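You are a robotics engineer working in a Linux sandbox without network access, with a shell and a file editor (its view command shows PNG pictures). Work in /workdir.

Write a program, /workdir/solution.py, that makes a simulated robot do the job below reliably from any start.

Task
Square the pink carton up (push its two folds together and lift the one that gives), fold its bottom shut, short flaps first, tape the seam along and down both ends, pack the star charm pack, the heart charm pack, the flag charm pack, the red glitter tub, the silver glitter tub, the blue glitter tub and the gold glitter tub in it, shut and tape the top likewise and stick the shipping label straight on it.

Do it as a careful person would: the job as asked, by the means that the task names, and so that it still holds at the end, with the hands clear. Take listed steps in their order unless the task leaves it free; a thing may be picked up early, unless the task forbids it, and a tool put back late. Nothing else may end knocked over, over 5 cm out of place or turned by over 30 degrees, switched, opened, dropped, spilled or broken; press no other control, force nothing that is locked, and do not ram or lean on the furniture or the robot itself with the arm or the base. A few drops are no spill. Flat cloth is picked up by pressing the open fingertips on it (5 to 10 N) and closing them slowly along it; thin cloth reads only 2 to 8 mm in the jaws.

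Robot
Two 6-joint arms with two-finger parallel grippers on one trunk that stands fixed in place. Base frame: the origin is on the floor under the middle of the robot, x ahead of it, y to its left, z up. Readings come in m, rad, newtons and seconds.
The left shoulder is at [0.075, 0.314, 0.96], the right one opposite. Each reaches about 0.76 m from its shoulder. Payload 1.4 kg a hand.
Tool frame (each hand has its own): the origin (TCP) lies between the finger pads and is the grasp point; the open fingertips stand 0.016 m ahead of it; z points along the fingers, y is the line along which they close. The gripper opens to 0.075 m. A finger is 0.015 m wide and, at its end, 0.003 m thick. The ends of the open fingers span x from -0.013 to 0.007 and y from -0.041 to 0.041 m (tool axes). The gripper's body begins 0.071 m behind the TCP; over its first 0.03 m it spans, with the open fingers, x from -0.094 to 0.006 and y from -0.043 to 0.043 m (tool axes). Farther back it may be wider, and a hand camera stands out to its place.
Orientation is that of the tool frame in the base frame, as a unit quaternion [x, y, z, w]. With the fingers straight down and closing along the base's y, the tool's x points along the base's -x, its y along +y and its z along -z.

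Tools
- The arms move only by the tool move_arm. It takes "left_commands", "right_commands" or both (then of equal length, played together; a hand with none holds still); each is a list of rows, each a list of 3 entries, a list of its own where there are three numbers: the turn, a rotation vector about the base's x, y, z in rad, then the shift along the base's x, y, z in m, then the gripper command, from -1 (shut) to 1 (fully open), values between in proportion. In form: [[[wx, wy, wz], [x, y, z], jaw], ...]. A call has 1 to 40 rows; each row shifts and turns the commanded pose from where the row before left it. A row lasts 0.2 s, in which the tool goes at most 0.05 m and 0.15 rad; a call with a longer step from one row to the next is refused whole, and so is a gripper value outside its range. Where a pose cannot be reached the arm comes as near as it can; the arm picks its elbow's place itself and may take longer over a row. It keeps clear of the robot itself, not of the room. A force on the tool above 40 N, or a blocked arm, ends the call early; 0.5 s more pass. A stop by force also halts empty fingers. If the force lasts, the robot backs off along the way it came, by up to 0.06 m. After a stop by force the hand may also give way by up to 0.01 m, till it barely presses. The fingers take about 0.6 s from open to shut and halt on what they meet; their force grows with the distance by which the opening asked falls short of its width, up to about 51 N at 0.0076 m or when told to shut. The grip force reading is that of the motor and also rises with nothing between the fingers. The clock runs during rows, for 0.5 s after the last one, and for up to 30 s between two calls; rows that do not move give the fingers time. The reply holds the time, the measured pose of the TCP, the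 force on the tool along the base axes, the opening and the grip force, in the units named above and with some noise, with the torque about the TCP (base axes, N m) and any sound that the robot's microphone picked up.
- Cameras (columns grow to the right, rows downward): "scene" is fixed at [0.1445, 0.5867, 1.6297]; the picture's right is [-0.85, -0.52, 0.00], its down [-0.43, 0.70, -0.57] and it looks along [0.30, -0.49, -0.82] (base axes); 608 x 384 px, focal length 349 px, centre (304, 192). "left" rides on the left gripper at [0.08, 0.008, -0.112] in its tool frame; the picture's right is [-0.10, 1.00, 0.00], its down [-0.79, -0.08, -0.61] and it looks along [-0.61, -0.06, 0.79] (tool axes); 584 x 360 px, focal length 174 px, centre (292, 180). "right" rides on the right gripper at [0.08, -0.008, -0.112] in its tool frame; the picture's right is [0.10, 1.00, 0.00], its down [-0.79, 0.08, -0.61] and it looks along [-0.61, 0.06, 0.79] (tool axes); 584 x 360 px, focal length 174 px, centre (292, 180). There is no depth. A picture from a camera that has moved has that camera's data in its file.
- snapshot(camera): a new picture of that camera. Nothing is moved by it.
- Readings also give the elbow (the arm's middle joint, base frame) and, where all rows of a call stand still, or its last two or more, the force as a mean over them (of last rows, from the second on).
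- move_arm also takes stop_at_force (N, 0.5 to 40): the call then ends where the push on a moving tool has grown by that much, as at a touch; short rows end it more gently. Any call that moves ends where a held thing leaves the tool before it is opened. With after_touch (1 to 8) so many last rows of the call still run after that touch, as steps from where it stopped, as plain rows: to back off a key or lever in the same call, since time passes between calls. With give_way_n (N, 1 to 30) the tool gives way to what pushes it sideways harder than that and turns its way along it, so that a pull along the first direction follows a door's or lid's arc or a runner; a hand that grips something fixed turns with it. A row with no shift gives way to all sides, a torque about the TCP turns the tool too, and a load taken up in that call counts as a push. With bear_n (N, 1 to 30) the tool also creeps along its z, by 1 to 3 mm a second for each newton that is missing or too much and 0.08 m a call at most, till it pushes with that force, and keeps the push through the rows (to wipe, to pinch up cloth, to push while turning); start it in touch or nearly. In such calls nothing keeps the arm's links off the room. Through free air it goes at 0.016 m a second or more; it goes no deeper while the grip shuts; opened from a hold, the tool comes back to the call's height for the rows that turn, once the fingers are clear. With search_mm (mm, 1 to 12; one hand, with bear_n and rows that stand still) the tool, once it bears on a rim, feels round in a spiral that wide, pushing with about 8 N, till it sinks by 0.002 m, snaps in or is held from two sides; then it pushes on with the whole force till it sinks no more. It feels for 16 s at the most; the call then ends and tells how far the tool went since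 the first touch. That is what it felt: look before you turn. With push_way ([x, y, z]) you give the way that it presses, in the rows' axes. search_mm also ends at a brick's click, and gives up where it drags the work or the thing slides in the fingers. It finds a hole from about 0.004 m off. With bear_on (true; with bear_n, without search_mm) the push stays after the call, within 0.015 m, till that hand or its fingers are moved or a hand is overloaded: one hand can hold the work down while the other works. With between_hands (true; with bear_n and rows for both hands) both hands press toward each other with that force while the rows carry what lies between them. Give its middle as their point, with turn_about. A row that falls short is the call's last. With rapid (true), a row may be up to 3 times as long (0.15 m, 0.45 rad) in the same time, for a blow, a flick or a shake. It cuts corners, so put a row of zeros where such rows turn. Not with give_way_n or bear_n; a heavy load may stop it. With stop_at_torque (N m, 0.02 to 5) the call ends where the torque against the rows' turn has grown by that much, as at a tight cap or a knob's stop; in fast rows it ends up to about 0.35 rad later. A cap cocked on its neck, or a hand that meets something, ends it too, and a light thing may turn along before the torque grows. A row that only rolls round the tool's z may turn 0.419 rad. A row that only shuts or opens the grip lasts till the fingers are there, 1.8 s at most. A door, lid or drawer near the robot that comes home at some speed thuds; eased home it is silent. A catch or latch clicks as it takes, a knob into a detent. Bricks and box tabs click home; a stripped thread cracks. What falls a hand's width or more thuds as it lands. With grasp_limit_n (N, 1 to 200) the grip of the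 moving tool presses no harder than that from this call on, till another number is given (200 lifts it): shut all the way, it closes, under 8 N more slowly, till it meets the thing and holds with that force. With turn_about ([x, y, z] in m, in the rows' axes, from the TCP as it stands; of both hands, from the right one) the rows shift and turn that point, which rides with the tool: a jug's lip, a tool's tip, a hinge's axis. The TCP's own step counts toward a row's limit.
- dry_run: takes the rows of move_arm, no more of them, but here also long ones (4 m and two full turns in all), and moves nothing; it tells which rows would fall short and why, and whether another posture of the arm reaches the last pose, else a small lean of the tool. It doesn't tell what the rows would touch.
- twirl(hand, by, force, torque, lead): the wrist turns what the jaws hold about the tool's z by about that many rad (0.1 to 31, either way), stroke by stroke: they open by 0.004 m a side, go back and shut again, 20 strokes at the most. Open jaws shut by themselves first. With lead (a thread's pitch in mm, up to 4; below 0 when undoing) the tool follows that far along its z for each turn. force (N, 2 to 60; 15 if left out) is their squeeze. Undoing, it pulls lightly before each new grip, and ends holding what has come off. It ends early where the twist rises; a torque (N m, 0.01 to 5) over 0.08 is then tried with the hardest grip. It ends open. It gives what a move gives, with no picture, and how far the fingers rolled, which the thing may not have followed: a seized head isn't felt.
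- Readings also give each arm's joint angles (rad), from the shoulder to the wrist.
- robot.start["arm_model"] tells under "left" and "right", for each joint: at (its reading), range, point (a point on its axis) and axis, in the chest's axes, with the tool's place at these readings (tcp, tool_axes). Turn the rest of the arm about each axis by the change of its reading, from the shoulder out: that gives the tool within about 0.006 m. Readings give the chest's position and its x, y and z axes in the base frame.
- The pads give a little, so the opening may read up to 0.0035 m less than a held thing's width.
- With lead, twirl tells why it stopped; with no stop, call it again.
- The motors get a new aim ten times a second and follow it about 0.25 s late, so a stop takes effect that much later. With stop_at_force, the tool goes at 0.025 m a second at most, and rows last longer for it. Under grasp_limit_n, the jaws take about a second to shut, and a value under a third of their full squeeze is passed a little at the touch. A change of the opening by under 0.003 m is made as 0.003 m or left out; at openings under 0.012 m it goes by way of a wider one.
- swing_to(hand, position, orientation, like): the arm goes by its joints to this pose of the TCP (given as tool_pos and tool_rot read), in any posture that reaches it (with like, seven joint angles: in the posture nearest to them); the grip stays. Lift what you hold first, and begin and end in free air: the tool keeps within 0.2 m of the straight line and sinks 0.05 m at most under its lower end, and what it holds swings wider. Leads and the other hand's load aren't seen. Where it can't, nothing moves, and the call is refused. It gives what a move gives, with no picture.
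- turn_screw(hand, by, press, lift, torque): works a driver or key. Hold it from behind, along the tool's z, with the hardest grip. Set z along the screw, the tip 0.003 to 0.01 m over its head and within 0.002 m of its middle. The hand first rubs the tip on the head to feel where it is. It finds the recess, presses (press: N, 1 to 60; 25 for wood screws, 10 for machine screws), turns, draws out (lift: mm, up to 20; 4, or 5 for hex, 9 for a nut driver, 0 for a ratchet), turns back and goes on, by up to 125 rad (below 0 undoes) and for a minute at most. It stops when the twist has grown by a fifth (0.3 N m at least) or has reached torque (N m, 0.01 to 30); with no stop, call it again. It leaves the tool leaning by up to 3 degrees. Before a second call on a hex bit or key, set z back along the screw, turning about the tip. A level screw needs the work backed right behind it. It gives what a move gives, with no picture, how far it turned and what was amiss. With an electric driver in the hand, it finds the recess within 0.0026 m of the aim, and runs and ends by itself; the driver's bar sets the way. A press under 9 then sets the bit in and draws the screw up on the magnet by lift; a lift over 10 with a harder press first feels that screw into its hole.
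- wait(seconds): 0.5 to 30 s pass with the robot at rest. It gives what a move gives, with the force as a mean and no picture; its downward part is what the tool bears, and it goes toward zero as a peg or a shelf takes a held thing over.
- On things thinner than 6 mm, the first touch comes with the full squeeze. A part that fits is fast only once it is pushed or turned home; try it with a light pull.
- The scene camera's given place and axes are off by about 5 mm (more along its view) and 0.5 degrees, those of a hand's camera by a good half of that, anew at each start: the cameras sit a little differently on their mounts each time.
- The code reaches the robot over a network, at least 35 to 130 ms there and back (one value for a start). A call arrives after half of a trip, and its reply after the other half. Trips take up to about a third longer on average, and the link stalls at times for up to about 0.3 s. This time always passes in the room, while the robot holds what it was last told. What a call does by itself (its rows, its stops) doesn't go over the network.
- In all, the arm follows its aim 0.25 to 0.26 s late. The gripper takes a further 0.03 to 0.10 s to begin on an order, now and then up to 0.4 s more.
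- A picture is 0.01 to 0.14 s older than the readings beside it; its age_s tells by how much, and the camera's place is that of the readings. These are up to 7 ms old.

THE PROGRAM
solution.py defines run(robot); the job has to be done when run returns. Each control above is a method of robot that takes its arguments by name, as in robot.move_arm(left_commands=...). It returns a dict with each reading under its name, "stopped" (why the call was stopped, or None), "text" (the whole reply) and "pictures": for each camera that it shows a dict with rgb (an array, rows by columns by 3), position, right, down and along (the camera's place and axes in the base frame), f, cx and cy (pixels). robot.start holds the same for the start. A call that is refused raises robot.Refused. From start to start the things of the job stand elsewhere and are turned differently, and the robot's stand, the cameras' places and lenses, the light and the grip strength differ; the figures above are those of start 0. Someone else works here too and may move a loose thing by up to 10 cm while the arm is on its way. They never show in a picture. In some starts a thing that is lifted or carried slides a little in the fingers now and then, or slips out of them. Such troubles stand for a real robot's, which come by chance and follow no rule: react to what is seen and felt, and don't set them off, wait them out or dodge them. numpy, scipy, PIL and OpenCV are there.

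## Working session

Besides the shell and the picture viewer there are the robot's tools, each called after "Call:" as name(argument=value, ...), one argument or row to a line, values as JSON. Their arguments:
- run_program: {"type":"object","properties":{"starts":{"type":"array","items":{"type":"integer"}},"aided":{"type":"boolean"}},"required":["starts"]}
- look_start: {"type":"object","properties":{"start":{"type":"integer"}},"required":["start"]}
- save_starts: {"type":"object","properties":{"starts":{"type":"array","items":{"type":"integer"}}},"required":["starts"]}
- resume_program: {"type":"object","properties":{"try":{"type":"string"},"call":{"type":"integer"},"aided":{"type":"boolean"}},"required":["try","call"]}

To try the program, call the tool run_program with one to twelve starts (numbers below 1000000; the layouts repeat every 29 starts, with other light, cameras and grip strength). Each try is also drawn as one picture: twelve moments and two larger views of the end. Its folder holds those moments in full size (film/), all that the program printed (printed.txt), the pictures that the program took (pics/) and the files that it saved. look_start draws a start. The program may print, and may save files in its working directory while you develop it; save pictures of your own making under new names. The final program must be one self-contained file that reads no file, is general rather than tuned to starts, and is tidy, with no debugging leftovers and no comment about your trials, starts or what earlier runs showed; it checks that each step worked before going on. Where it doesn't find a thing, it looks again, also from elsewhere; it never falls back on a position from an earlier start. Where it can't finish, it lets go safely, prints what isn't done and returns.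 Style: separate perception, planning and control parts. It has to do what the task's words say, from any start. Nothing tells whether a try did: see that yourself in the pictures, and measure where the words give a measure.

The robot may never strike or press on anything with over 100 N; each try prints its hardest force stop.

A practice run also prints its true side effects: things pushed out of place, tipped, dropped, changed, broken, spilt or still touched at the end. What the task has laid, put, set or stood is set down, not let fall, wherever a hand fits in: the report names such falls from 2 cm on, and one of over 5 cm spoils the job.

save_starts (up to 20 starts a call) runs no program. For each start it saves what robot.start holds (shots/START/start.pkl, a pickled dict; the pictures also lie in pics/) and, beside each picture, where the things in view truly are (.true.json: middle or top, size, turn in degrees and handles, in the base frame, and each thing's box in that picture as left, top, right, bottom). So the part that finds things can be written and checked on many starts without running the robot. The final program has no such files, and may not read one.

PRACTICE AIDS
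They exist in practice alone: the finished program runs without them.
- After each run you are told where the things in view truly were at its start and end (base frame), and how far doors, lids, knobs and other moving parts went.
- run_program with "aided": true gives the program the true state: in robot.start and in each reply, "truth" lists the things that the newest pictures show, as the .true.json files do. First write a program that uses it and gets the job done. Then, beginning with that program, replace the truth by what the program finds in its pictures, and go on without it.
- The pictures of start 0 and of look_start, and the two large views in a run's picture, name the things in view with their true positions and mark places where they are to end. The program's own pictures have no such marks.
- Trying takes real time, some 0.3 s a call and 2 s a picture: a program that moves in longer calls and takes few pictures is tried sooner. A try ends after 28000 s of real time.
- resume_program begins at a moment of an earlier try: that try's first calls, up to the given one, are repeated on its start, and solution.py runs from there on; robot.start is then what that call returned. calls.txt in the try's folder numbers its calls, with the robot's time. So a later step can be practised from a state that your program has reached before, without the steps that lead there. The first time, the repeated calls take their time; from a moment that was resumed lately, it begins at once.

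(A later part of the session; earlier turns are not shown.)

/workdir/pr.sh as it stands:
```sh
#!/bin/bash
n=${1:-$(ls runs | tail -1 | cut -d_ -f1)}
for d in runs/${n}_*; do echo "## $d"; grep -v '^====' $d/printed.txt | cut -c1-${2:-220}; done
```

```bash
cd /workdir && cat prog/c_sight.py prog/d_finders.py
```

```text
from b_things import *

# ---------------------------------------------------------------------------------------------------------------------
# Perception: pictures, and fitting the outlines of models to them
# ---------------------------------------------------------------------------------------------------------------------

BALL = np.array([unit(p) for p in itertools.product((-1, 0, 1), repeat=3) if any(p)])


def sample(image, pixels):
    flat = np.asarray(pixels, np.float32).reshape(-1, 2).clip(-1e4, 1e4)
    padded = np.resize(flat, (-(-len(flat) // 1024) * 1024, 2)).reshape(-1, 1024, 2)
    values = cv2.remap(image, padded[..., 0], padded[..., 1], cv2.INTER_LINEAR, borderMode=cv2.BORDER_REPLICATE)
    return values.reshape((-1,) + image.shape[2:])[:len(flat)].reshape(np.shape(pixels)[:-1] + image.shape[2:])


def balanced(rgb):
    """The picture with its colour cast taken out, judged by the grey table and walls."""
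    few = rgb[::3, ::3].reshape(-1, 3)
    log = np.log(few + 4)
    red, blue = log[:, 0] - log[:, 1], log[:, 2] - log[:, 1]
    grey = (few[:, 1] > 50) & (few.max(1) < 250) & (abs(red) < 0.13) & (abs(blue) < 0.2)
    cast = vec(np.median(red[grey]), 0, np.median(blue[grey])) if grey.sum() > 300 else np.zeros(3)
    return (rgb * np.exp(-cast)).astype(np.float32)


def grid(low, high, height, step):
    """Level points in rows along x and columns along y."""
    x, y = np.meshgrid(*(np.arange(a, b, step) for a, b in zip(low, high)), indexing="ij")
    return np.dstack([x, y, np.full_like(x, height)])


def camera_pose(picture):
    return frame(picture["position"], axes(picture["along"], x=picture["right"]))


class View:
    """A picture, the pose of the camera that took it, and which of its pixels the robot itself hides."""

    # Ranges of log(red / green) and log(blue / green), and a mix of the channels that steps across the colour's edge.
    COLOURS = {"pink": ((0.15, 0.85), (-0.06, 0.35), (1.0, -1.8, 0.8)),
               "orange": ((0.3, 1.5), (-4.0, -0.55), (0.7, 0.3, -1.0)),
               "blue": ((-4.0, -0.25), (0.3, 3.0), (-1.0, 0.0, 1.0))}

    def __init__(self, camera, picture):
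        self.camera, self.given = camera, camera_pose(picture)
        self.pose = self.given
        self.rgb = cv2.GaussianBlur(balanced(np.asarray(picture["rgb"], np.float32)), (0, 0), 0.6)
        self.f, self.centre = picture["f"], vec(picture["cx"] - 0.5, picture["cy"] - 0.5)
        self.clear = np.zeros(self.rgb.shape[:2], np.float32)
        self.clear[2:-2, 2:-2] = 1
        self.layers = {}

    def pixels(self, local):
        return local[..., :2] / np.maximum(local[..., 2:], 2e-3) * self.f + self.centre

    def project(self, points):
        return self.pixels(apply(inv(self.pose), points))

    def silhouette(self, parts):
        """The mask of convex parts, given in the camera's frame."""
        mask = np.zeros(self.rgb.shape[:2], np.uint8)
        for part in parts:
            if part[:, 2].max() > 0.01:
                hull = cv2.convexHull((self.pixels(part).clip(-2e4, 2e4) * 16).astype(np.int32))
                cv2.fillConvexPoly(mask, hull, 1, shift=4)
        return mask

    def hide(self, parts, T=np.eye(4), margin=6):
        mask = self.silhouette([apply(inv(self.pose) @ T, part) for part in parts])
        self.clear[cv2.dilate(mask, np.ones((2 * margin + 1,) * 2, np.uint8)) > 0] = 0

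    def hide_balls(self, spheres):
        self.hide([ball[:3] + ball[3] * BALL for ball in spheres if apply(inv(self.pose), ball[:3])[2] > ball[3]], margin=1)

    def above_row(self, row):
        """A copy in which all that lies above a row is in sight."""
        other = copy.copy(self)
        other.clear = np.zeros_like(self.clear)
        other.clear[2:row, 2:-2] = 1
        return other

    def lookup(self, points):
        """The colours at points of the room, and which of the points are in sight."""
        pixels = self.project(points)
        return sample(self.rgb, pixels), sample(self.clear, pixels) > 0.99

    def table_grey(self):
        rgb, seen = self.lookup(grid((0.3, -0.7), (0.75, 0.4), TABLE, 0.01))
        grey = seen & (rgb.min(2) > 0.85 * rgb.max(2)) & (rgb.min(2) > 60)
        return np.median(rgb[grey]) if grey.sum() > 20 else 160.0

    def layer(self, colour):
        """Where a colour is, and a measure of it that changes linearly across an edge."""
        if colour == "black":
            light = self.rgb.mean(2)
            return np.float32(light < 0.45 * np.percentile(light[::4, ::4], 80)), -light
        if colour == "lit pink":
            mask, amount = self.layer("pink")
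            red = self.rgb[..., 0]
            return mask * (red > 0.78 * cv2.dilate(red * mask, np.ones((9, 9), np.uint8))), red + 0.5 * amount
        if colour not in self.layers:
            (red_low, red_high), (blue_low, blue_high), mix = self.COLOURS[colour]
            log = np.log(self.rgb + 4)
            red, blue = log[..., 0] - log[..., 1], log[..., 2] - log[..., 1]
            mask = (red > red_low) & (red < red_high) & (blue > blue_low) & (blue < blue_high) & (self.rgb.max(2) > 28)
            self.layers[colour] = mask.astype(np.float32), self.rgb @ np.float32(mix)
        return self.layers[colour]


def ramp(value, low, high):
    return np.clip((value - low) / (high - low), 0, 1)


class Plan:
    """What several views show at one height, seen from straight above, and how much of each colour is where."""

    def __init__(self, views, low, high, height, step):
        self.points, self.step = grid(low, high, height, step), step
        total, weights = np.full(self.points.shape, 1e-6), np.full(self.points.shape[:2], 1e-6)
        for view in views:
            rgb, seen = view.lookup(self.points)
            ray = view.pose[:3, 3] - self.points
            weight = seen * (ray[..., 2].clip(0) / (ray * ray).sum(2)) ** 3
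            total += rgb * (weight / view.table_grey())[..., None]
            weights += weight
        self.seen, self.rgb = weights > 0.002, np.float32(total / weights[..., None])
        log = np.log(self.rgb + 0.03)
        red, blue, light = log[..., 0] - log[..., 1], log[..., 2] - log[..., 1], self.rgb.mean(2)
        around = cv2.medianBlur(np.uint8(100 * light.clip(0.75, 1.2)), 2 * round(0.05 / step) + 1) / 100
        light, tint = light / around, np.hypot(red, blue)
        slopes = [cv2.Sobel(cv2.GaussianBlur(np.log(self.rgb + 0.15), (0, 0), 0.001 / step), -1, *way) / (8 * step)
                  for way in ((1, 0), (0, 1))]
        self.layers = {
            "edge": ramp(np.linalg.norm(np.dstack(slopes), axis=2), 20, 120),
            "teal": ramp(red, -0.1, -0.3) * ramp(abs(blue), 0.35, 0.2) * ramp(light, 0.3, 0.5),
            "red": ramp(red, 0.25, 0.6) * ramp(abs(blue), 0.6, 0.35) * ramp(self.rgb[..., 0], 0.4, 0.6),
            "blue": ramp(blue, 0.1, 0.3) * ramp(red, -0.05, -0.2) * ramp(self.rgb[..., 2], 0.25, 0.4),
            "yellow": ramp(blue, -0.15, -0.45) * ramp(red, 0.4, 0.28) * ramp(light, 0.6, 0.85),
            "orange": ramp(blue, -0.3, -0.6) * ramp(red, 0.25, 0.4),
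            "cream": ramp(blue, -0.03, -0.09) * ramp(tint, 0.45, 0.3) * ramp(light, 0.95, 1.15),
            "white": ramp(tint, 0.3, 0.15) * ramp(light, 1.0, 1.25),
            "pale": ramp(light, 0.9, 1.2),
            "charcoal": ramp(light, 0.9, 0.6) * ramp(light, 0.1, 0.22) * ramp(red, 0.7, 0.4),
            "wood": ramp(red - blue, 0.25, 0.45) * ramp(blue, -0.1, -0.2),
            "table": ramp(tint, 0.22, 0.14) * ramp(red - blue, 0.09, 0.04) * ramp(light, 0.45, 0.6)}

    def layer(self, name):
        values = 1 - self.layers[name[4:]] if name.startswith("not ") else self.layers[name]
        return np.float32(values * self.seen)

    def match(self, zones, shape, yaws, taken=()):
        """The place and yaw at which rings of given colours fit best, and the score, from 0 to 1.

        A zone is (inner size, outer size, colour); shape(u, v) is the size of the ring that a point lies on.
        """
        span = np.arange(-round(0.065 / self.step), round(0.065 / self.step) + 1) * self.step
        x, y = np.meshgrid(span, span, indexing="ij")
        free = np.ones(self.seen.shape, bool)
        for place in taken:
            free &= np.linalg.norm(self.points[..., :2] - place, axis=2) > 0.033
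        scores = []
        for yaw in yaws:
            size, score = shape(x * cos(yaw) + y * sin(yaw), y * cos(yaw) - x * sin(yaw)), free * 1.0
            for inner, outer, colour in zones:
                ring = np.float32(ramp(size, inner - self.step / 2, inner + self.step / 2) *
                                  ramp(size, outer + self.step / 2, outer - self.step / 2))
                share = cv2.filter2D(self.layer(colour), -1, ring / ring.sum(), borderType=cv2.BORDER_CONSTANT)
                score = score * share.clip(0) ** (1 / len(zones))
            scores.append(score)
        k, row, column = np.unravel_index(np.argmax(scores), np.shape(scores))
        return self.points[row, column, :2], yaws[k], scores[k][row, column]


def outline(view, parts, spacing=6.0):
    """Points on the joint outline of convex parts in the camera's frame: the two corners that each lies between,
    its share of the way from the first to the second, and the outward normal in the picture."""
    corners = np.vstack(parts)
    pixels, ends, shares, normals, first = view.pixels(corners), [], [], [], 0
    for part in parts:
        if part[:, 2].min() > 0.01:
            hull = first + cv2.convexHull(np.float32(pixels[first:first + len(part)]), returnPoints=False).ravel()
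            for a, b in zip(hull, np.roll(hull, -1)):
                along = pixels[b] - pixels[a]
                length = np.hypot(*along)
                count = min(int(length / spacing + 0.6), 60)
                ends += [(a, b)] * count
                shares += [(k + 0.5) / count for k in range(count)]
                normals += [(along[1] / length, -along[0] / length)] * count if count else []
        first += len(part)
    if not ends:
        return np.zeros((0, 2), int), np.zeros((0, 1)), np.zeros((0, 2))
    ends, shares, normals = np.array(ends), np.array(shares)[:, None], np.array(normals)
    at, covered = view.pixels(between(corners, ends, shares)), view.silhouette(parts).astype(np.float32)
    keep = (sample(view.clear, at) > 0.99) & (sample(covered, at + 1.5 * normals) + sample(covered, at + 4 * normals) < 0.6)
    return ends[keep], shares[keep], normals[keep]


def between(corners, ends, shares):
    return corners[..., ends[:, 0], :] * (1 - shares) + corners[..., ends[:, 1], :] * shares


def find_edges(view, colour, pixels, normals, reach):
    """Offsets along the normals to where the colour ends, and which of them were found."""
    mask, amount = view.layer(colour)
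    steps = np.arange(-reach - 3, reach + 3.01, 0.5)
    lines = pixels[:, None] + steps[None, :, None] * normals[:, None]
    inside, level, clear = sample(mask, lines) > 0.5, sample(amount, lines), sample(view.clear, lines) > 0.99
    slope = level[:, 5:-7] - level[:, 7:-5]
    fits = inside[:, :-12] & inside[:, 3:-9] & ~inside[:, 12:] & clear[:, :-12] & clear[:, 12:] & (slope > 2.0)
    fits &= (slope >= level[:, 4:-8] - level[:, 6:-6]) & (slope >= level[:, 6:-6] - level[:, 8:-4])
    score = np.where(fits, np.sqrt(abs(slope)) * np.exp(-0.5 * (steps[6:-6] / (0.7 * reach)) ** 2), 0)
    best, rows = score.argmax(1), np.arange(len(pixels))
    before, at, after = (level[rows, best + 5 + k] - level[rows, best + 7 + k] for k in (-1, 0, 1))
    fine = 0.5 * (before - after) / np.minimum(before - 2 * at + after, -1e-6)
    return steps[6:-6][best] + 0.5 * np.clip(fine, -1, 1), score[rows, best] > 0


@dataclass
class Fit:
    values: np.ndarray
    covariance: np.ndarray
    agreement: float
    count: int


def fit_outline(model, start, covariance, views, reaches, wobble=(0.001, 0.002)):
    """Fits the values of a model to the outlines in several views, with a Gaussian prior.

    model(values) gives the convex parts by colour and the pose of each view's camera. Each camera may also be off by
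    `wobble` (m, rad) on its own. `agreement` is the share of the visible outline that lies on an edge of its colour.
    """
    prior = np.linalg.inv(covariance)
    own_prior = np.diag(np.repeat(wobble, 3) ** -2.0)
    values, own = np.array(start, float), np.zeros((len(views), 6))
    for reach in reaches:
        tried = [model(values + step) for step in np.vstack([np.zeros(len(values)), 1e-5 * np.eye(len(values))])]
        hessian, gradient, systems, seen, met = prior.copy(), prior @ (start - values), [], 0, 0
        stacked = {colour: np.array([np.vstack(parts[colour]) for parts, _ in tried]) for colour in tried[0][0]}
        for index, view in enumerate(views):
            cameras = np.array([poses[index] for _, poses in tried]) @ twist(own[index])
            rows, errors = [np.zeros((0, len(values) + 6))], [np.zeros(0)]
            for colour, parts in tried[0][0].items():
                ends, shares, normals = outline(view, [apply(inv(cameras[0]), part) for part in parts])
                if len(ends):
                    points = between((stacked[colour] - cameras[:, None, :3, 3]) @ cameras[:, :3, :3], ends, shares)
                    p = points[0]
                    offsets, found = find_edges(view, colour, view.pixels(p), normals, reach)
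                    pull = np.column_stack([normals, -(normals * p[:, :2]).sum(1) / p[:, 2]]) * view.f / p[:, 2:]
                    slopes = ((points[1:] - p) * pull).sum(2).T / 1e-5
                    rows.append(np.hstack([slopes, -pull, np.cross(pull, p)])[found])
                    errors.append(offsets[found])
                    seen, met = seen + len(ends), met + (found & (abs(offsets) < 1.6)).sum()
            J, error = np.vstack(rows), np.concatenate(errors)
            weight = 1 / (1 + (error / (0.3 * reach)) ** 2) / (0.6 + 0.15 * reach) ** 2
            H, g = J.T @ (J * weight[:, None]), J.T @ (weight * error)
            solved = np.linalg.solve(H[-6:, -6:] + own_prior, np.column_stack([H[-6:, :-6], g[-6:] - own_prior @ own[index]]))
            hessian += H[:-6, :-6] - H[:-6, -6:] @ solved[:, :-1]
            gradient += g[:-6] - H[:-6, -6:] @ solved[:, -1]
            systems.append(solved)
        step = np.linalg.solve(hessian, gradient)
        values = values + step
        own += np.array([solved[:, -1] - solved[:, :-1] @ step for solved in systems])
    return Fit(values, np.linalg.inv(hessian), met / max(seen, 1), int(met))
from c_sight import *
from scipy.linalg import block_diag

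# ---------------------------------------------------------------------------------------------------------------------
# Perception: calibrating the arms on the flat carton, and finding the things of the job
# ---------------------------------------------------------------------------------------------------------------------


def spread(*deviations):
    return np.diag(np.hstack(deviations) ** 2)


class Optics:
    """Knows where the cameras truly are, and turns pictures into views."""

    # The readings are close to the truth in the middle of the work space; most of their error is in the wrist.
    MIDDLE = vec(0.05, 0.62, 1.52, 0.98, 1.53, 0.2)
    OFFSETS, OFFSET_SPREAD = vec(0, 0.009, 0.006, 0, 0, 0), vec(0.01, 0.007, 0.009, 0.045, 0.03, 0.045)

    def __init__(self, pictures, tools):
        self.given = {hand: inv(tools[hand]) @ camera_pose(pictures[hand]) for hand in HANDS}
        self.biases = {hand: self.bias(hand, np.r_[self.OFFSETS, np.zeros(9)]) for hand in HANDS}
        self.scene = np.eye(4)

    def bias(self, hand, values):
        arm = ARMS[hand]
        error = arm.pose(self.MIDDLE + values[:6] + arm.sag(self.MIDDLE))[:3, 3] - arm.pose(self.MIDDLE)[:3, 3]
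        return Bias(arm, self.given[hand] @ twist(values[9:]), values[:6], values[6:9] - error)

    def view(self, camera, picture, opening, arms):
        """`arms` are spheres round those parts of the robot that may be in the way."""
        view = View(camera, picture)
        self.place(view)
        view.hide_balls(arms)
        if camera in HANDS:
            view.hide(hand_parts(opening), view.pose @ inv(self.biases[camera].mount))
        return view

    def place(self, view):
        if view.camera in HANDS:
            bias = self.biases[view.camera]
            view.pose = bias.true(view.given @ inv(self.given[view.camera])) @ bias.mount
        else:
            view.pose = view.given @ self.scene

    def fit_mount(self, hand, views):
        """The camera's place on the tool, from the outline of the open fingers."""
        bare = [view.above_row(205) for view in views if view.camera == hand]
        fingers = {"black": finger_parts(0.075)}
        return fit_outline(lambda x: (fingers, [self.given[hand] @ twist(x)] * len(bare)), np.zeros(6),
                           spread([0.003] * 3, [0.004] * 3), bare, (14, 7, 3, 2), (1e-5, 1e-5))

    def calibrate(self, views, carton):
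        """Fits the errors of both arms and all cameras to many views of the flat carton."""
        start = [*carton.place, np.radians(carton.yaw), *np.zeros(6)]
        priors = [spread(0.02, 0.02, 0.05, 0.005, 0.005, 0.008, [0.009] * 3)]
        for hand in HANDS:
            mount = self.fit_mount(hand, views)
            start += [*self.OFFSETS, 0, 0, 0, *mount.values]
            priors += [spread(self.OFFSET_SPREAD, [0.0025] * 3), mount.covariance + spread([0.001] * 3, [0.005] * 3)]
        joints = {}
        for view in views:
            if view.camera in HANDS:
                q = ARMS[view.camera].solve(view.given @ inv(self.given[view.camera]))[0]
                joints[view] = q + ARMS[view.camera].sag(q)

        def model(x):
            self.biases = {hand: self.bias(hand, values) for hand, values in zip(HANDS, x[9:].reshape(2, 15))}
            self.scene, poses = twist(x[3:9]), []
            for view in views:
                bias = self.biases.get(view.camera)
                poses.append(shifted(bias.arm.pose(joints[view] + bias.offsets), bias.shift) @ bias.mount if bias
                             else view.given @ self.scene)
            return {"lit pink": replace(carton, place=x[:2], yaw=np.degrees(x[2])).upper_face()}, poses

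        fit = fit_outline(model, np.array(start), block_diag(*priors), views, (30, 30, 20, 12, 7, 4, 3, 3))
        for view, pose in zip(views, model(fit.values)[1]):
            view.pose = pose
        return replace(carton, place=fit.values[:2], yaw=np.degrees(fit.values[2])), fit.agreement


def find_thing(views, kind, low, high, taken=(), base=TABLE):
    """The best match for a kind of thing within an area, and its score."""
    def yaws(first, last, step):
        return np.arange(first, last, step) if kind.symmetry else [0.0]

    height, margin = base + kind.height, kind.half + 0.015
    plan = Plan(views, np.subtract(low, margin), np.add(high, margin), height, 0.002)
    place, yaw, _ = plan.match(kind.zones, kind.shape, yaws(-kind.symmetry / 2, kind.symmetry / 2, 9), taken)
    plan = Plan(views, place - margin - 0.025, place + margin + 0.025, height, 0.001)
    place, yaw, score = plan.match(kind.zones, kind.shape, yaws(yaw - 9, yaw + 10, 1.5), taken)
    return Thing(kind, place, yaw), score


def find_goods(views, kinds, low, high, taken):
    """Those of the goods that are found in an area; the silver tub comes last, as the other tubs' rims resemble it."""
    found = {}
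    for kind in sorted(kinds, key=lambda kind: "silver" in kind.name):
        thing, score = find_thing(views, kind, low, high, taken + [other.place for other in found.values()])
        if score > 0.62:
            found[kind] = thing
    return found


def search_carton(views, guess, span, turn):
    """The place and yaw, roughly, at which the carton's shape covers the most pink and the least else."""
    masks = []
    for view in views:
        pink = view.layer("pink")[0] * view.clear
        masks.append(cv2.resize(2 * pink - view.clear, None, fx=0.25, fy=0.25, interpolation=cv2.INTER_AREA) / (pink.sum() + 500))
    best = -np.inf, guess
    for yaw in guess.yaw + np.arange(-turn, turn + 1, 7.5):
        corners = np.vstack(replace(guess, yaw=yaw).parts())
        for shift in grid((-span, -span), (span + 0.001, span + 0.001), 0.0, 0.02).reshape(-1, 3):
            score = 0
            for view, mask in zip(views, masks):
                hull = cv2.convexHull((view.project(corners + shift).clip(-2e4, 2e4) * 4).astype(np.int32))
                score += mask[cv2.fillConvexPoly(np.zeros(mask.shape, np.uint8), hull, 1, shift=4) > 0].sum()
            if score > best[0]:
                best = score, replace(guess, place=guess.place + shift[:2], yaw=yaw)
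    return best[1]


def fit_carton(views, guess, lean=6.0, flaps=15.0):
    """The carton that fits the pink outline best; lean and flaps tell how far those may be from the guess."""
    def carton(x):
        return replace(guess, place=x[:2], yaw=np.degrees(x[2]), lean=np.degrees(x[3]), flaps=tuple(np.degrees(x[4:])))

    start = np.r_[guess.place, np.radians([guess.yaw, guess.lean, *guess.flaps])]
    prior = spread(0.02, 0.02, np.radians([8, lean, *np.broadcast_to(flaps, 4)]) + 1e-4)
    poses = [view.pose for view in views]
    fit = fit_outline(lambda x: ({"pink": carton(x).parts()}, poses), start, prior, views, (20, 14, 9, 6, 4, 3), (0.0015, 0.004))
    return carton(fit.values), fit


def fit_gun(views, guess, held=False):
    """The gun's pose, from the outlines of its roll and handle; lying on the table it has but three freedoms."""
    prior = spread(0.008, 0.004, 0.008, 0.03, 0.12, 0.03) if held else spread(0.012, 0.012, 1e-4, 1e-4, 1e-4, 0.12)
    poses = [view.pose for view in views]
    fit = fit_outline(lambda x: (Gun.parts(guess @ twist(x)), poses), np.zeros(6), prior, views, (14, 9, 6, 4, 3))
    return guess @ twist(fit.values), fit


def find_gun(views, low, high):
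    """The pose of the gun lying anywhere in an area, and the score of the match."""
    roll, score = find_thing(views, ROLL, low, high)
    plan = Plan(views, roll.place - 0.22, roll.place + 0.22, Gun.HEIGHT + 0.01, 0.003)
    handle = np.array([(x, Gun.HANDLE_Y, 0) for x in np.linspace(-0.14, -0.04, 12)])
    poses = [upright(roll.place, yaw, Gun.HEIGHT) @ frame(-Gun.HUB) for yaw in range(-180, 180, 2)]
    pixels = (np.array([apply(G, handle)[:, :2] for G in poses]) - plan.points[0, 0, :2]) / plan.step
    blue = sample(cv2.GaussianBlur(plan.layer("blue"), (0, 0), 2), pixels[..., ::-1]).mean(1)
    return fit_gun(views, poses[blue.argmax()])[0], min(score, 2 * blue.max())


def survey_table(views, known):
    """The x of the table's front edge, and boxes round all that stands on it besides the known solids."""
    plan = Plan(views, (0.17, -0.95), (0.9, 0.6), TABLE, 0.004)
    wood = plan.layer("wood")[:, 70:-70].mean(1)
    front = plan.points[np.flatnonzero(wood[:80] > 0.5 * wood.max()).max(), 0, 0] + plan.step
    taken = (cv2.blur(plan.layer("not table"), (3, 3)) > 0.4) & (abs(plan.points[..., 0] - front - 0.225) < 0.205)
    for solid in known:
        taken &= solid.distance(plan.points) > 0.012 + min(0.06, 1.1 * (solid.corners()[:, 2].max() - TABLE))
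    taken = cv2.morphologyEx(np.uint8(taken), cv2.MORPH_CLOSE, np.ones((3, 3)))
    count, labels = cv2.connectedComponents(cv2.morphologyEx(taken, cv2.MORPH_OPEN, np.ones((5, 5))))
    solids = []
    for blob in (plan.points[labels == label] for label in range(1, count)):
        low, size = blob.min(0), np.ptp(blob, axis=0)
        if size[1] > 0.3 and low[0] > front + 0.3:
            solids.append(Solid(frame(low, rot(Y, 18)), (0, 0, 0), (0.1, size[1], 0.31)))
        elif len(blob) > 80:
            solids.append(Solid(frame(low), (0, 0, 0), size + 0.09 * Z))
    return front, solids
```

```bash
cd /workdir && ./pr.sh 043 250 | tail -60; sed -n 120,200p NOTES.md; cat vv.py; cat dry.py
```

```text
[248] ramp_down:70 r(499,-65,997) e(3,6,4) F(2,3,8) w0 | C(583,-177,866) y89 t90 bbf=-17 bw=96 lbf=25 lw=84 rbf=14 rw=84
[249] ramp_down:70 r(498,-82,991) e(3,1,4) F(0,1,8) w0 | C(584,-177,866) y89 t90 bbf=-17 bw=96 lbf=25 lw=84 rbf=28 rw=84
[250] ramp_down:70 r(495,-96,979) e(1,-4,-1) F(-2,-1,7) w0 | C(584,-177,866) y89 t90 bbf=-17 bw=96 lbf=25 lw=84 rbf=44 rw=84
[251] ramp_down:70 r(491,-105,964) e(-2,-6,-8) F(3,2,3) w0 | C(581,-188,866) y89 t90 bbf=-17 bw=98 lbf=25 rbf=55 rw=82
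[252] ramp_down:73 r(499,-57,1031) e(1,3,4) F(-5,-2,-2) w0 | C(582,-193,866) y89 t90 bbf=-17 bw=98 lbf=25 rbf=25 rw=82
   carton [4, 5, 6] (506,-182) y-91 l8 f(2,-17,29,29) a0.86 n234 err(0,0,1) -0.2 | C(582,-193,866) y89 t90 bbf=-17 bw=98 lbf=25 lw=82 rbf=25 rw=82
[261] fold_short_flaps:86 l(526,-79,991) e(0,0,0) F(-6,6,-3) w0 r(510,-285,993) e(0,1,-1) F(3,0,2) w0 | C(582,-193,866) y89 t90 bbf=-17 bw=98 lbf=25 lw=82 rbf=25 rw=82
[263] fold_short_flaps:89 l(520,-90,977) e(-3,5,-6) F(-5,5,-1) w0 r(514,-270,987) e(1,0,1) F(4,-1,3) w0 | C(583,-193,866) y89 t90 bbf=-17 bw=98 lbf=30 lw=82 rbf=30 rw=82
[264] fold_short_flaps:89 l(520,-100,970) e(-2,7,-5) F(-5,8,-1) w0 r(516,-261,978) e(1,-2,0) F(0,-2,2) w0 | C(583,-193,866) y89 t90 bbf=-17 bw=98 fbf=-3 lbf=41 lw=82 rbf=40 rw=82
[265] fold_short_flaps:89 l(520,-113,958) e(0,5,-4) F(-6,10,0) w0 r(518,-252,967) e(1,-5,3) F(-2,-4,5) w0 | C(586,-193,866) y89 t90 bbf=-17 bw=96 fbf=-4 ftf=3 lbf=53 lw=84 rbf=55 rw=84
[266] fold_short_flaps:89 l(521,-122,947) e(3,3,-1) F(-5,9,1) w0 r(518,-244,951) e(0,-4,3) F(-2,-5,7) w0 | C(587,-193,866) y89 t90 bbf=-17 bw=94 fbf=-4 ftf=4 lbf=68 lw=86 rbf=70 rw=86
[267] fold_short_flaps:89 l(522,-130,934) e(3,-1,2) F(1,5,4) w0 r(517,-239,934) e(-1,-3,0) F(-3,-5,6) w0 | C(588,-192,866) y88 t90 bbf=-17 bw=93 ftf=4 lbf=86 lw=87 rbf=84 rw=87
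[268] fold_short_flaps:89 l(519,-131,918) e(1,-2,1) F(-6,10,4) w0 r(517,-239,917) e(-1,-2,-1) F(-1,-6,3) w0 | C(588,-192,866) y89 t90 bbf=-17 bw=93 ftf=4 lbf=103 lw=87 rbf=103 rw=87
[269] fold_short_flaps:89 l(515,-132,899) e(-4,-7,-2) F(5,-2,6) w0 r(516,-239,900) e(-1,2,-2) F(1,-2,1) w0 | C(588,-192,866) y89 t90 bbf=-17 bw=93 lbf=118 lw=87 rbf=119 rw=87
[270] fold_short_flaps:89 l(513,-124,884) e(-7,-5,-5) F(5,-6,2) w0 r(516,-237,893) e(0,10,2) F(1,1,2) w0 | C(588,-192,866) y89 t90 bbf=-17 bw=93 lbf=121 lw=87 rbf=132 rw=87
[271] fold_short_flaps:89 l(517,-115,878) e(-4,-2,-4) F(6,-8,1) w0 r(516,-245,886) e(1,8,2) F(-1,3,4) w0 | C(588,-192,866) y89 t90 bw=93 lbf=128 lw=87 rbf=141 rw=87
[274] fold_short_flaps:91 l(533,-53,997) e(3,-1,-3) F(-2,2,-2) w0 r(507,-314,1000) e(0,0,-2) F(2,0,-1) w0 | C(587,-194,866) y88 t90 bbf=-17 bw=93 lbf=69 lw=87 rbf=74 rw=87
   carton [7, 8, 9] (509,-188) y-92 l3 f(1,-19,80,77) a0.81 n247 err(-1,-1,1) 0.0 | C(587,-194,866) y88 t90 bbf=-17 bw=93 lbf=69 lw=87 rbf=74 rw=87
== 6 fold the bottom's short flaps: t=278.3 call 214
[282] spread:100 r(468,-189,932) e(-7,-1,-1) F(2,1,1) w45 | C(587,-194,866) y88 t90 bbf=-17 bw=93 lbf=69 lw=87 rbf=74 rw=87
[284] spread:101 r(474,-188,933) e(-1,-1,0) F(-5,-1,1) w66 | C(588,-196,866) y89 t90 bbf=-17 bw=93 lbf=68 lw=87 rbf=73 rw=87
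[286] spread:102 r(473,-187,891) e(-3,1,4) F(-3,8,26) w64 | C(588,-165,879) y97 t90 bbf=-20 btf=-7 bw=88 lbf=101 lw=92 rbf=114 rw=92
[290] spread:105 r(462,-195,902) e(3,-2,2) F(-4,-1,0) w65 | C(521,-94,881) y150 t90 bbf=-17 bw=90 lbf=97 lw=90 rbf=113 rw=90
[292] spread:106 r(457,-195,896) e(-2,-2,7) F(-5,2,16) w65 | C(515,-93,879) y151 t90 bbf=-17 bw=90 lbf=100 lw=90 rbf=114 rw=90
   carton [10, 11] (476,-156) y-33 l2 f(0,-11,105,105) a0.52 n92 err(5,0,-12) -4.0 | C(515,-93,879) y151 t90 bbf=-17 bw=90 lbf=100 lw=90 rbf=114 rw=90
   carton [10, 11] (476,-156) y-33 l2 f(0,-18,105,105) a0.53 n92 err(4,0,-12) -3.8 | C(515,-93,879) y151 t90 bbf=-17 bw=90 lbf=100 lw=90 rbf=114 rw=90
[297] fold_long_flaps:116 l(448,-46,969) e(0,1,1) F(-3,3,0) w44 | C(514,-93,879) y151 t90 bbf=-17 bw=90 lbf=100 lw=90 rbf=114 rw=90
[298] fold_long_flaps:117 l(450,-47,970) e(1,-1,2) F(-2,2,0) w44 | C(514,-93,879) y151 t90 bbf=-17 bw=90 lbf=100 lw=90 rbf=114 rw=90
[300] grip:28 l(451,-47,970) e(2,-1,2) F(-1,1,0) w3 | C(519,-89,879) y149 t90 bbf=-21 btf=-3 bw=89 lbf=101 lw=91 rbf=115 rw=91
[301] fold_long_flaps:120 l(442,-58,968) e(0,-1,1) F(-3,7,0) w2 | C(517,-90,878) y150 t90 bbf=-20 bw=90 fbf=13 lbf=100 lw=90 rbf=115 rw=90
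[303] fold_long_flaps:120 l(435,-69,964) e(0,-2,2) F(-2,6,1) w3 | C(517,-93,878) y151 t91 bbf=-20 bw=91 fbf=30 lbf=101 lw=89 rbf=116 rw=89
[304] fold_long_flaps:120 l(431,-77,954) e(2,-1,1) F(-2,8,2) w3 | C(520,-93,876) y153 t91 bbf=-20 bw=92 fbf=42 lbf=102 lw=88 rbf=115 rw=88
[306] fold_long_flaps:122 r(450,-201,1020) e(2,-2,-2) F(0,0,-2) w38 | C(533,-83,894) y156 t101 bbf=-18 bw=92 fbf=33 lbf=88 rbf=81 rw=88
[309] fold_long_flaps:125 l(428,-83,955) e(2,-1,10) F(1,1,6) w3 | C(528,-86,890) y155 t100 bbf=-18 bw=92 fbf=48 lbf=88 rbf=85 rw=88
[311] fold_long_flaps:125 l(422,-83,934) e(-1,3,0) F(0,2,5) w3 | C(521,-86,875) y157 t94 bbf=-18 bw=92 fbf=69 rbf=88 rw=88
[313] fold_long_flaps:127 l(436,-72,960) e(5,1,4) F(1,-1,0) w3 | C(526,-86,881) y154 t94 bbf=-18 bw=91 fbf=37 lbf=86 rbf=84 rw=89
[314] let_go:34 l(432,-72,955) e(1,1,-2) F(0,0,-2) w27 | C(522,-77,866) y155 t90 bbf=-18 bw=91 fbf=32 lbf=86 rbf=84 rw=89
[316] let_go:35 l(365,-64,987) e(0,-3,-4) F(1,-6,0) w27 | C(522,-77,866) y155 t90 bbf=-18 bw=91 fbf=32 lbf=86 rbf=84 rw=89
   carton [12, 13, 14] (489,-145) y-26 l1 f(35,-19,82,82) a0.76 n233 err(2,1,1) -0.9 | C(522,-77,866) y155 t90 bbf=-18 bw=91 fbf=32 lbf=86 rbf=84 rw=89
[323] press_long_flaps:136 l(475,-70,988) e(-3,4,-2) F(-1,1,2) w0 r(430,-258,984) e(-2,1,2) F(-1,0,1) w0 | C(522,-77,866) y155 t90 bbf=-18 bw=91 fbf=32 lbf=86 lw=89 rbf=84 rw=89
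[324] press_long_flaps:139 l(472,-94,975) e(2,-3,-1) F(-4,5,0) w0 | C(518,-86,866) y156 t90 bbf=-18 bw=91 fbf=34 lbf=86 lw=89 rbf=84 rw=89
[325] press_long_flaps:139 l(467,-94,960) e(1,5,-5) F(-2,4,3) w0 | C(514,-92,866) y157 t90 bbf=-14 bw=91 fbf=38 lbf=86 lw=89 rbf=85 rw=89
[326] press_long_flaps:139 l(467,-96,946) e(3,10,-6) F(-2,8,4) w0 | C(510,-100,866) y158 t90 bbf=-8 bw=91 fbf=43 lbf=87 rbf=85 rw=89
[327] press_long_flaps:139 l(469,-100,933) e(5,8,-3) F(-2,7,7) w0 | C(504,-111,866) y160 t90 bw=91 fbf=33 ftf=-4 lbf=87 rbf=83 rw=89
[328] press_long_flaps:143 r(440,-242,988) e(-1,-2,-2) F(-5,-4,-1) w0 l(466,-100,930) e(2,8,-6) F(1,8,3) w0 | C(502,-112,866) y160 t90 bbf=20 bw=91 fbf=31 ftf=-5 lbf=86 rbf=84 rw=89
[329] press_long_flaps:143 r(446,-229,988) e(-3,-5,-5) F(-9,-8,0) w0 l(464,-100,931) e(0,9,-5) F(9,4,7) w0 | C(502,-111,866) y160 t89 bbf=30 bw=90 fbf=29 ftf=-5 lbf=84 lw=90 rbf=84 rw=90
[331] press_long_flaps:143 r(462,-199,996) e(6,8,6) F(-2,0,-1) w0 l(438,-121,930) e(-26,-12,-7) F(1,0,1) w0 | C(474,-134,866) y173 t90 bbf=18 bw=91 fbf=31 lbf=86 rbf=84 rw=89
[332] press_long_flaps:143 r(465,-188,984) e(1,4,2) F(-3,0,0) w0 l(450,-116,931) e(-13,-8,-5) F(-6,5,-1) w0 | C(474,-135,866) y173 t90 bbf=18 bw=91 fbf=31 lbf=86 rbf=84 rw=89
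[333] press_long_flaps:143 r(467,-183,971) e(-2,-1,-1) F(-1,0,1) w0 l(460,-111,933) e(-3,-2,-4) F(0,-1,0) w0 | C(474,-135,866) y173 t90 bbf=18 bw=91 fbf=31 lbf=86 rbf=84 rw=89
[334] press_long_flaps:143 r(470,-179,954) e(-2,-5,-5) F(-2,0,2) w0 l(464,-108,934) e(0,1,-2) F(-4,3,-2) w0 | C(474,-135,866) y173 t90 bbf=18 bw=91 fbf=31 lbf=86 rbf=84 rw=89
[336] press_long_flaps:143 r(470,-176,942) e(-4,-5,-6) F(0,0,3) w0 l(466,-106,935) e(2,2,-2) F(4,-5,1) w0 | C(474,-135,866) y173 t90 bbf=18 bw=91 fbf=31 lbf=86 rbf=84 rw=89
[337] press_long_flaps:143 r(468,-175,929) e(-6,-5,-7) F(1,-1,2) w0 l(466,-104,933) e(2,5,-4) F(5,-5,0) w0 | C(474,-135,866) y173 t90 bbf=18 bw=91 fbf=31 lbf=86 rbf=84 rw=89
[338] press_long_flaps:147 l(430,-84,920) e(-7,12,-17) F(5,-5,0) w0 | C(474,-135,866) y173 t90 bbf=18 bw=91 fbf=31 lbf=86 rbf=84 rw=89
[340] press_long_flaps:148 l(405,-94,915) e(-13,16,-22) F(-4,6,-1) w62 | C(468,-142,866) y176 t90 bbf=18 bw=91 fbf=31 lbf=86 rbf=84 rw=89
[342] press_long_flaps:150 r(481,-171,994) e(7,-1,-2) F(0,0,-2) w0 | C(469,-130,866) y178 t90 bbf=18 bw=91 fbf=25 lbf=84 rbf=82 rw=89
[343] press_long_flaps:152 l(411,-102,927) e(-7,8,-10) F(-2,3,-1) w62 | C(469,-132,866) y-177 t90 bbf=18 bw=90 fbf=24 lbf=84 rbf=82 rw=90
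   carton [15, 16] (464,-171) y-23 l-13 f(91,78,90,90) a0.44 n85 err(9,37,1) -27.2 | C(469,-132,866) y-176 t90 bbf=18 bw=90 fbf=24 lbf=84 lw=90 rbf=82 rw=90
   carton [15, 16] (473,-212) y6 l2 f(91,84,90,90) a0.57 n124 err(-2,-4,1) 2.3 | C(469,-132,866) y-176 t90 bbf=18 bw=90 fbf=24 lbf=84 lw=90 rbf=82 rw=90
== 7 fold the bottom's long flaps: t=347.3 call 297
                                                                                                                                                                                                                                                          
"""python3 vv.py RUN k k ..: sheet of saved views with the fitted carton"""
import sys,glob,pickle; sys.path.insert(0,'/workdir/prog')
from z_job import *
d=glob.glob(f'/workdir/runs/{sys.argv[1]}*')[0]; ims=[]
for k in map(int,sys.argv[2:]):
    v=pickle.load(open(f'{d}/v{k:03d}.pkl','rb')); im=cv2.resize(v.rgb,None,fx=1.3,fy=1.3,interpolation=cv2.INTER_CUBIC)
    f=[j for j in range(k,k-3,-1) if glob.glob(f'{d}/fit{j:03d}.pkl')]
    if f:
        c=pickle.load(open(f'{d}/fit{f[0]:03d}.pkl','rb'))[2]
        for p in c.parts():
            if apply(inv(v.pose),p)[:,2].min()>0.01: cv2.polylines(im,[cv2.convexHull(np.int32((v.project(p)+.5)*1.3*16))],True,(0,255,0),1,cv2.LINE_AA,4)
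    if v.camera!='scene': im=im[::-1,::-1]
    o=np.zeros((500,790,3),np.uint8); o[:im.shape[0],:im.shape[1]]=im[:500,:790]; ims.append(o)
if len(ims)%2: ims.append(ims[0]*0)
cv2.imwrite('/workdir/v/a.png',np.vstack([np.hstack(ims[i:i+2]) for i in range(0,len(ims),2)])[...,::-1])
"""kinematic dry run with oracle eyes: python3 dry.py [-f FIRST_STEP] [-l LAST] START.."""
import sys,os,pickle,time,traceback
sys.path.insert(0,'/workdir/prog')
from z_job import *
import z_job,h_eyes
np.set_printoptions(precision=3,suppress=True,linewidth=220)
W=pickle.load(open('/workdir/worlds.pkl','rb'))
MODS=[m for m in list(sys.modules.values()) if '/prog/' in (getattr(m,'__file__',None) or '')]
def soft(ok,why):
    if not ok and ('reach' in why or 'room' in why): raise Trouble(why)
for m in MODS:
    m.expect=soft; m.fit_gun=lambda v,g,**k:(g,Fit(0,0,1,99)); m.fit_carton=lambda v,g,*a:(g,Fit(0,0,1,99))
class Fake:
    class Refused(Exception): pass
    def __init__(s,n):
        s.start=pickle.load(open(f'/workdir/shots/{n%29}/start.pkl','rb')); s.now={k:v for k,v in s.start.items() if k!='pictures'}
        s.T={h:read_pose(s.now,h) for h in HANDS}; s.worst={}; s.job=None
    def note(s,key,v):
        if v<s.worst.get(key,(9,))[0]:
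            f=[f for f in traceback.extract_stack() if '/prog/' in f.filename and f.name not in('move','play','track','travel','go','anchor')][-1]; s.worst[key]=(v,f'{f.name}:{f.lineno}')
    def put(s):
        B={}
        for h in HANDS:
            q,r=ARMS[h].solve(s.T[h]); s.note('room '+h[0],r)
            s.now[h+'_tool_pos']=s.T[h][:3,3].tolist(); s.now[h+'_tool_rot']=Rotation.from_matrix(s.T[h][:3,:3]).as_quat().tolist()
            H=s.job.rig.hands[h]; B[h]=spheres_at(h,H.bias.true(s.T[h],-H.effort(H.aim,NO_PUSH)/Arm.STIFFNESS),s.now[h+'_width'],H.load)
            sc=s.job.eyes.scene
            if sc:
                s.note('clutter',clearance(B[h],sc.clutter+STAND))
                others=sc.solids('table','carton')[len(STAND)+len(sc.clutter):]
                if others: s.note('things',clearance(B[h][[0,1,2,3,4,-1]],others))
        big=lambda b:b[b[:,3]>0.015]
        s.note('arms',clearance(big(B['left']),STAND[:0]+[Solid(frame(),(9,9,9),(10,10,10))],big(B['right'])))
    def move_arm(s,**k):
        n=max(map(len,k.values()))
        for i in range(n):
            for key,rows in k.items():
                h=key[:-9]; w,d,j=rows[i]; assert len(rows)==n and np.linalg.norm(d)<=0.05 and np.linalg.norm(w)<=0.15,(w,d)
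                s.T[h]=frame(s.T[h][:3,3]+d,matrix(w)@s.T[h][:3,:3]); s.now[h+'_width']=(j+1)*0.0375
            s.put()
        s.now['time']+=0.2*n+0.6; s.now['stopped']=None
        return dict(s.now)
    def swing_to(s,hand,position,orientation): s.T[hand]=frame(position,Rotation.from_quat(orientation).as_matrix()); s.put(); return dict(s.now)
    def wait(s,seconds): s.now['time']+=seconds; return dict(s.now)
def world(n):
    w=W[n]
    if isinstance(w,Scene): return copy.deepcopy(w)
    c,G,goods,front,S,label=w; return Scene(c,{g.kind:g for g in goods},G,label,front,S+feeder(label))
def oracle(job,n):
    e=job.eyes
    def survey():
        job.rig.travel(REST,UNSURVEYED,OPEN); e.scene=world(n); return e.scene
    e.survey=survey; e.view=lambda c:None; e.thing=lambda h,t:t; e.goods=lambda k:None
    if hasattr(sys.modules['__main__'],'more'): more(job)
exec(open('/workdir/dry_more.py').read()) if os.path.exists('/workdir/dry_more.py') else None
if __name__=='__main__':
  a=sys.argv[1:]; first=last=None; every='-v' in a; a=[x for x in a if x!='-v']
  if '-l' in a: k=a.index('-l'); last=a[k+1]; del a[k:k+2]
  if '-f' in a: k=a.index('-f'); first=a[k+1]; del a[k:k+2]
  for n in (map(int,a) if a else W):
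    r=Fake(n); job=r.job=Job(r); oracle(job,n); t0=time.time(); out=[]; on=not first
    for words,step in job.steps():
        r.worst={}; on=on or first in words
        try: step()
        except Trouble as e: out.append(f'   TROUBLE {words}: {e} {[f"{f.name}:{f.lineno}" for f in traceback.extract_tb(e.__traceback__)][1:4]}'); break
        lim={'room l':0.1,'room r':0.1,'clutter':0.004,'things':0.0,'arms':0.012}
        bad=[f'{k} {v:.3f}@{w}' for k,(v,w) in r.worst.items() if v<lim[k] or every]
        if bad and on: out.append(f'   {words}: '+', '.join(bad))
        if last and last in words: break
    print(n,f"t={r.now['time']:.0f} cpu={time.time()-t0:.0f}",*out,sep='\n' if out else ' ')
```

```bash
cd /workdir
./pr.sh 030 200 | tail -22; cat src/exp3.py | head -120
```

```text
[165.9] carried l(364,-61,960) e(0,5,5) F(0,1,4) T(0.6,2.8,0.6,0.1,-0.1,0.1) r(280,-255,1092) e(0,2,1) F(1,0,1) T(-5.9,2.7,-1.2,0.2,-0.2,-0.2) | C[0.468, -0.058, 0.876] y155 t93 bbf=-19 bw=93 fbf=38 l
[168.2] let go l(303,-79,991) e(1,-4,-4) F(0,0,-3) T(0.1,-1.9,-1.5,0.4,0.2,0.2) r(280,-255,1092) e(0,2,1) F(1,1,0) T(-5.9,2.8,-1.2,0.2,-0.2,-0.2) | C[0.449, -0.055, 0.866] y163 t90 bbf=-19 bw=93 fbf=3
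{'c': array([ 0.4236, -0.1265]), 'yaw': -17.0, 'shear': -2.5999999999999943, 'rim': 0.917}
[177.4] grip   l(299,43,1036) e(-2,2,-2) F(0,0,1) T(-0.7,1.8,-2.0,-0.1,-0.2,-0.2) r(316,-187,966) e(4,2,2) F(-2,0,0) T(0.8,-1.6,1.8,-0.1,0.0,-0.1) | C[0.447, -0.056, 0.868] y163 t91 bbf=-19 bw=93 fbf=
0.0026
[180.3] carried l(298,43,1036) e(-2,2,-2) F(0,0,0) T(-0.7,1.7,-2.0,-0.1,-0.1,-0.1) r(333,-231,967) e(1,1,3) F(-1,0,2) T(-1.5,-1.2,2.4,-0.1,-0.3,-0.1) | C[0.416, -0.066, 0.867] y-179 t90 bbf=-19 bw=93 
{'c': array([ 0.4139, -0.1408]), 'yaw': 1.0, 'shear': -2.5999999999999943, 'rim': 0.918}
[183.8] press51 l(429,-100,968) e(-2,3,-5) F(-6,7,-1) T(-0.4,3.0,-2.5,-0.0,0.1,0.1) r(333,-231,967) e(2,1,3) F(0,0,1) T(-1.0,-1.6,2.0,-0.1,-0.3,-0.1) | C[0.416, -0.066, 0.866] y-179 t90 bbf=-19 bw=93 
[184.9] press60 l(429,-106,961) e(-2,3,-5) F(-6,6,2) T(-1.0,3.5,-2.5,0.2,0.0,0.0) r(333,-231,967) e(2,1,3) F(0,0,0) T(-0.8,-1.8,2.0,-0.1,-0.3,-0.0) | C[0.416, -0.066, 0.866] y-179 t90 bbf=-19 bw=93 fb
[185.8] press75 l(430,-110,949) e(-1,3,-3) F(-2,2,9) T(-0.3,4.4,1.6,0.4,0.1,0.0) r(333,-231,967) e(2,1,3) F(0,0,0) T(-0.6,-2.1,2.3,-0.1,-0.2,-0.0) | C[0.416, -0.066, 0.866] y-179 t90 bbf=-19 bw=93 fbf
[186.7] press90 l(431,-114,930) e(-1,1,-7) F(-5,5,2) T(0.1,4.3,-4.0,0.9,0.2,0.0) r(334,-231,967) e(2,1,3) F(0,0,0) T(-0.9,-1.8,1.8,-0.1,-0.3,-0.0) | C[0.416, -0.066, 0.866] y-179 t90 bbf=-19 bw=93 fbf
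[187.9] fold0  l(430,-109,928) e(-2,6,-9) F(-2,2,4) T(-0.1,3.8,-2.9,0.5,-0.1,-0.0) r(334,-210,969) e(2,6,2) F(-2,-2,-2) T(2.2,1.4,-1.8,0.2,0.3,-0.1) | C[0.416, -0.06, 0.865] y-179 t89 bbf=-3 bw=92 fbf
[189.4] fold20 l(430,-110,928) e(-2,5,-9) F(-2,2,6) T(0.0,4.0,-3.4,0.5,-0.1,-0.0) r(334,-193,965) e(2,6,1) F(0,-2,-2) T(0.0,-1.4,1.1,0.4,0.3,-0.0) | C[0.416, -0.06, 0.865] y-179 t89 bbf=18 fbf=90 lbf=
[190.6] fold40 l(429,-110,928) e(-2,5,-9) F(-3,3,4) T(0.1,4.0,-3.5,0.5,-0.0,0.0) r(333,-180,955) e(1,4,0) F(0,-2,-1) T(0.1,0.3,1.4,0.5,0.5,-0.0) | C[0.416, -0.06, 0.865] y-179 t89 bbf=38 bw=91 fbf=90 
[191.9] fold55 l(430,-111,928) e(-2,4,-9) F(-3,3,4) T(0.1,3.7,-2.8,0.6,0.0,0.0) r(332,-174,946) e(1,1,0) F(0,-3,0) T(0.6,2.3,-0.2,0.8,0.5,0.2) | C[0.416, -0.062, 0.866] y-179 t90 bbf=54 bw=91 fbf=89 l
[192.9] fold68 l(430,-111,928) e(-2,4,-9) F(-4,3,4) T(0.1,4.0,-3.3,0.6,0.0,0.0) r(333,-168,936) e(1,1,1) F(2,-3,1) T(0.4,4.3,-1.9,1.1,0.4,0.5) | C[0.416, -0.062, 0.866] y-180 t89 bbf=67 bw=91 fbf=90 l
[196.0] let go l(431,-114,929) e(-1,1,-8) F(-3,2,4) T(-0.2,3.6,-3.0,0.8,0.1,0.0) r(282,-149,998) e(3,5,-1) F(0,-3,-1) T(1.4,-0.8,0.8,0.5,0.1,0.3) | C[0.416, -0.065, 0.866] y179 t90 bbf=32 bw=93 fbf=88
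[201.3] press49 l(431,-114,929) e(-1,1,-8) F(-2,2,4) T(-0.1,3.9,-3.7,0.8,0.1,0.0) r(407,-182,971) e(-1,-1,-4) F(2,-3,3) T(1.1,-1.9,2.3,-0.3,0.3,0.0) | C[0.416, -0.065, 0.866] y179 t90 bbf=51 bw=93 fbf
[202.2] press60 l(431,-114,929) e(-1,1,-8) F(-2,2,4) T(-0.0,3.3,-2.4,0.7,0.1,0.0) r(407,-176,963) e(-1,-1,-2) F(3,-1,5) T(1.4,-0.0,1.5,-0.2,0.6,-0.0) | C[0.416, -0.065, 0.866] y179 t90 bbf=61 bw=93 fb
[203.0] press75 l(431,-114,929) e(-1,1,-8) F(-2,3,5) T(-0.0,3.3,-2.4,0.7,0.1,0.0) r(407,-171,950) e(-1,-1,-1) F(0,1,7) T(1.1,1.6,2.6,-0.1,0.8,-0.1) | C[0.416, -0.065, 0.866] y179 t90 bbf=75 bw=93 fbf=
[203.9] press90 l(431,-114,929) e(-1,1,-8) F(-1,2,4) T(-0.0,3.3,-2.4,0.7,0.1,0.0) r(407,-169,935) e(0,-1,-1) F(-2,0,7) T(0.2,1.3,4.4,-0.2,0.8,-0.1) | C[0.416, -0.065, 0.866] y179 t90 bbf=90 bw=93 fbf=
                                                                                                                                                                                                        
from exp2 import *
def take_over(g,b,t=-0.07):
    R=PR(b)['left']; top=b.frame()@frame([0,0,0.002]); w=0.062
    g.relax(); P=press2(b.flap('left',90),R,0.058,t+0.025); g.move(left=(P,-5*Z),speed=0.06)
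    H=top@tip([t,0,0],at=(0.007,0),yaw=-55,pitch=36)
    g.move(left=[(shifted(H,0.002*Z),jaw_for(w),-3*Z),(H,-9*Z)],speed=0.03,hold=2); g.log('both')
    g.move(right=shifted(g.aim('right'),[0,-0.04,0.07]),left=(H,-11*Z)); g.correct('left'); g.move(left=(H,-11*Z)); g.look('left'); g.look('right'); g.log('alone')
def fetch(g,b,gam=15):
    g.solids=box_solids(b,0.005,0)
    t=g.truth.get('blue tape gun') or dict(centre=[0.444,-0.576,0.769],yaw=10)
    G=frame(t['centre'],rot(Z,t['yaw']*D)); g.move(right=g.way('right',shifted(G@tool([-0.058,-.017,-.008],pitch=gam),0.07*Z)))
    return take_gun(g,gam)
def seam_path(b,drop=0.05,r=0.010,th0=76,th1=36):
    e=LONG/2+0.002
    P=[(e+r,z,th0-z/drop*8,90) for z in np.linspace(-drop,0,4)]
    P+=[(e+r*np.sin(a*D),r*np.cos(a*D),np.interp(a,[0,90],[th1+5,th0]),a) for a in (68,45,22,0)]
    P+=[(s,r,th1,0) for s in np.linspace(e,-e,9)[1:]]
    P+=[(-e+r*np.sin(a*D),r*np.cos(a*D),th1,a) for a in (-45,-90)]
    return P
def gun_leg(g,b,s,z,th,a=0,F=0):
    top=b.frame()@frame([0,0,0.002]); n=top[:3,:3]@vec(np.sin(a*D),0,np.cos(a*D))
    return gunpose(top,s,z,th)@g.memo['GT'],-F*n
GUN=np.array([(0.038,0.0115,0,0.06),(0.135,-0.045,0,0.036),(0.09,-0.02,0,0.042),(-0.06,-0.017,0,0.02),(-0.1,-0.017,0,0.02),(-0.14,-0.017,0,0.02)])
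def gun_load(g): return np.column_stack([apply(inv(g.memo['GT']),GUN[:,:3]),GUN[:,3]])
def gun_state(g,b):
    t=[x for x in g.now.get('truth') or [] if 'gun' in x['name']]
    if t:
        G=g.pose('right')@inv(g.memo['GT']); print('      gun est',G[:3,3].round(3),'true',t[0]['centre'],t[0]['yaw'],t[0]['tilt'],'roller',(apply(inv(b.frame()),apply(G,ROLLER))*1e3).round(0))
```

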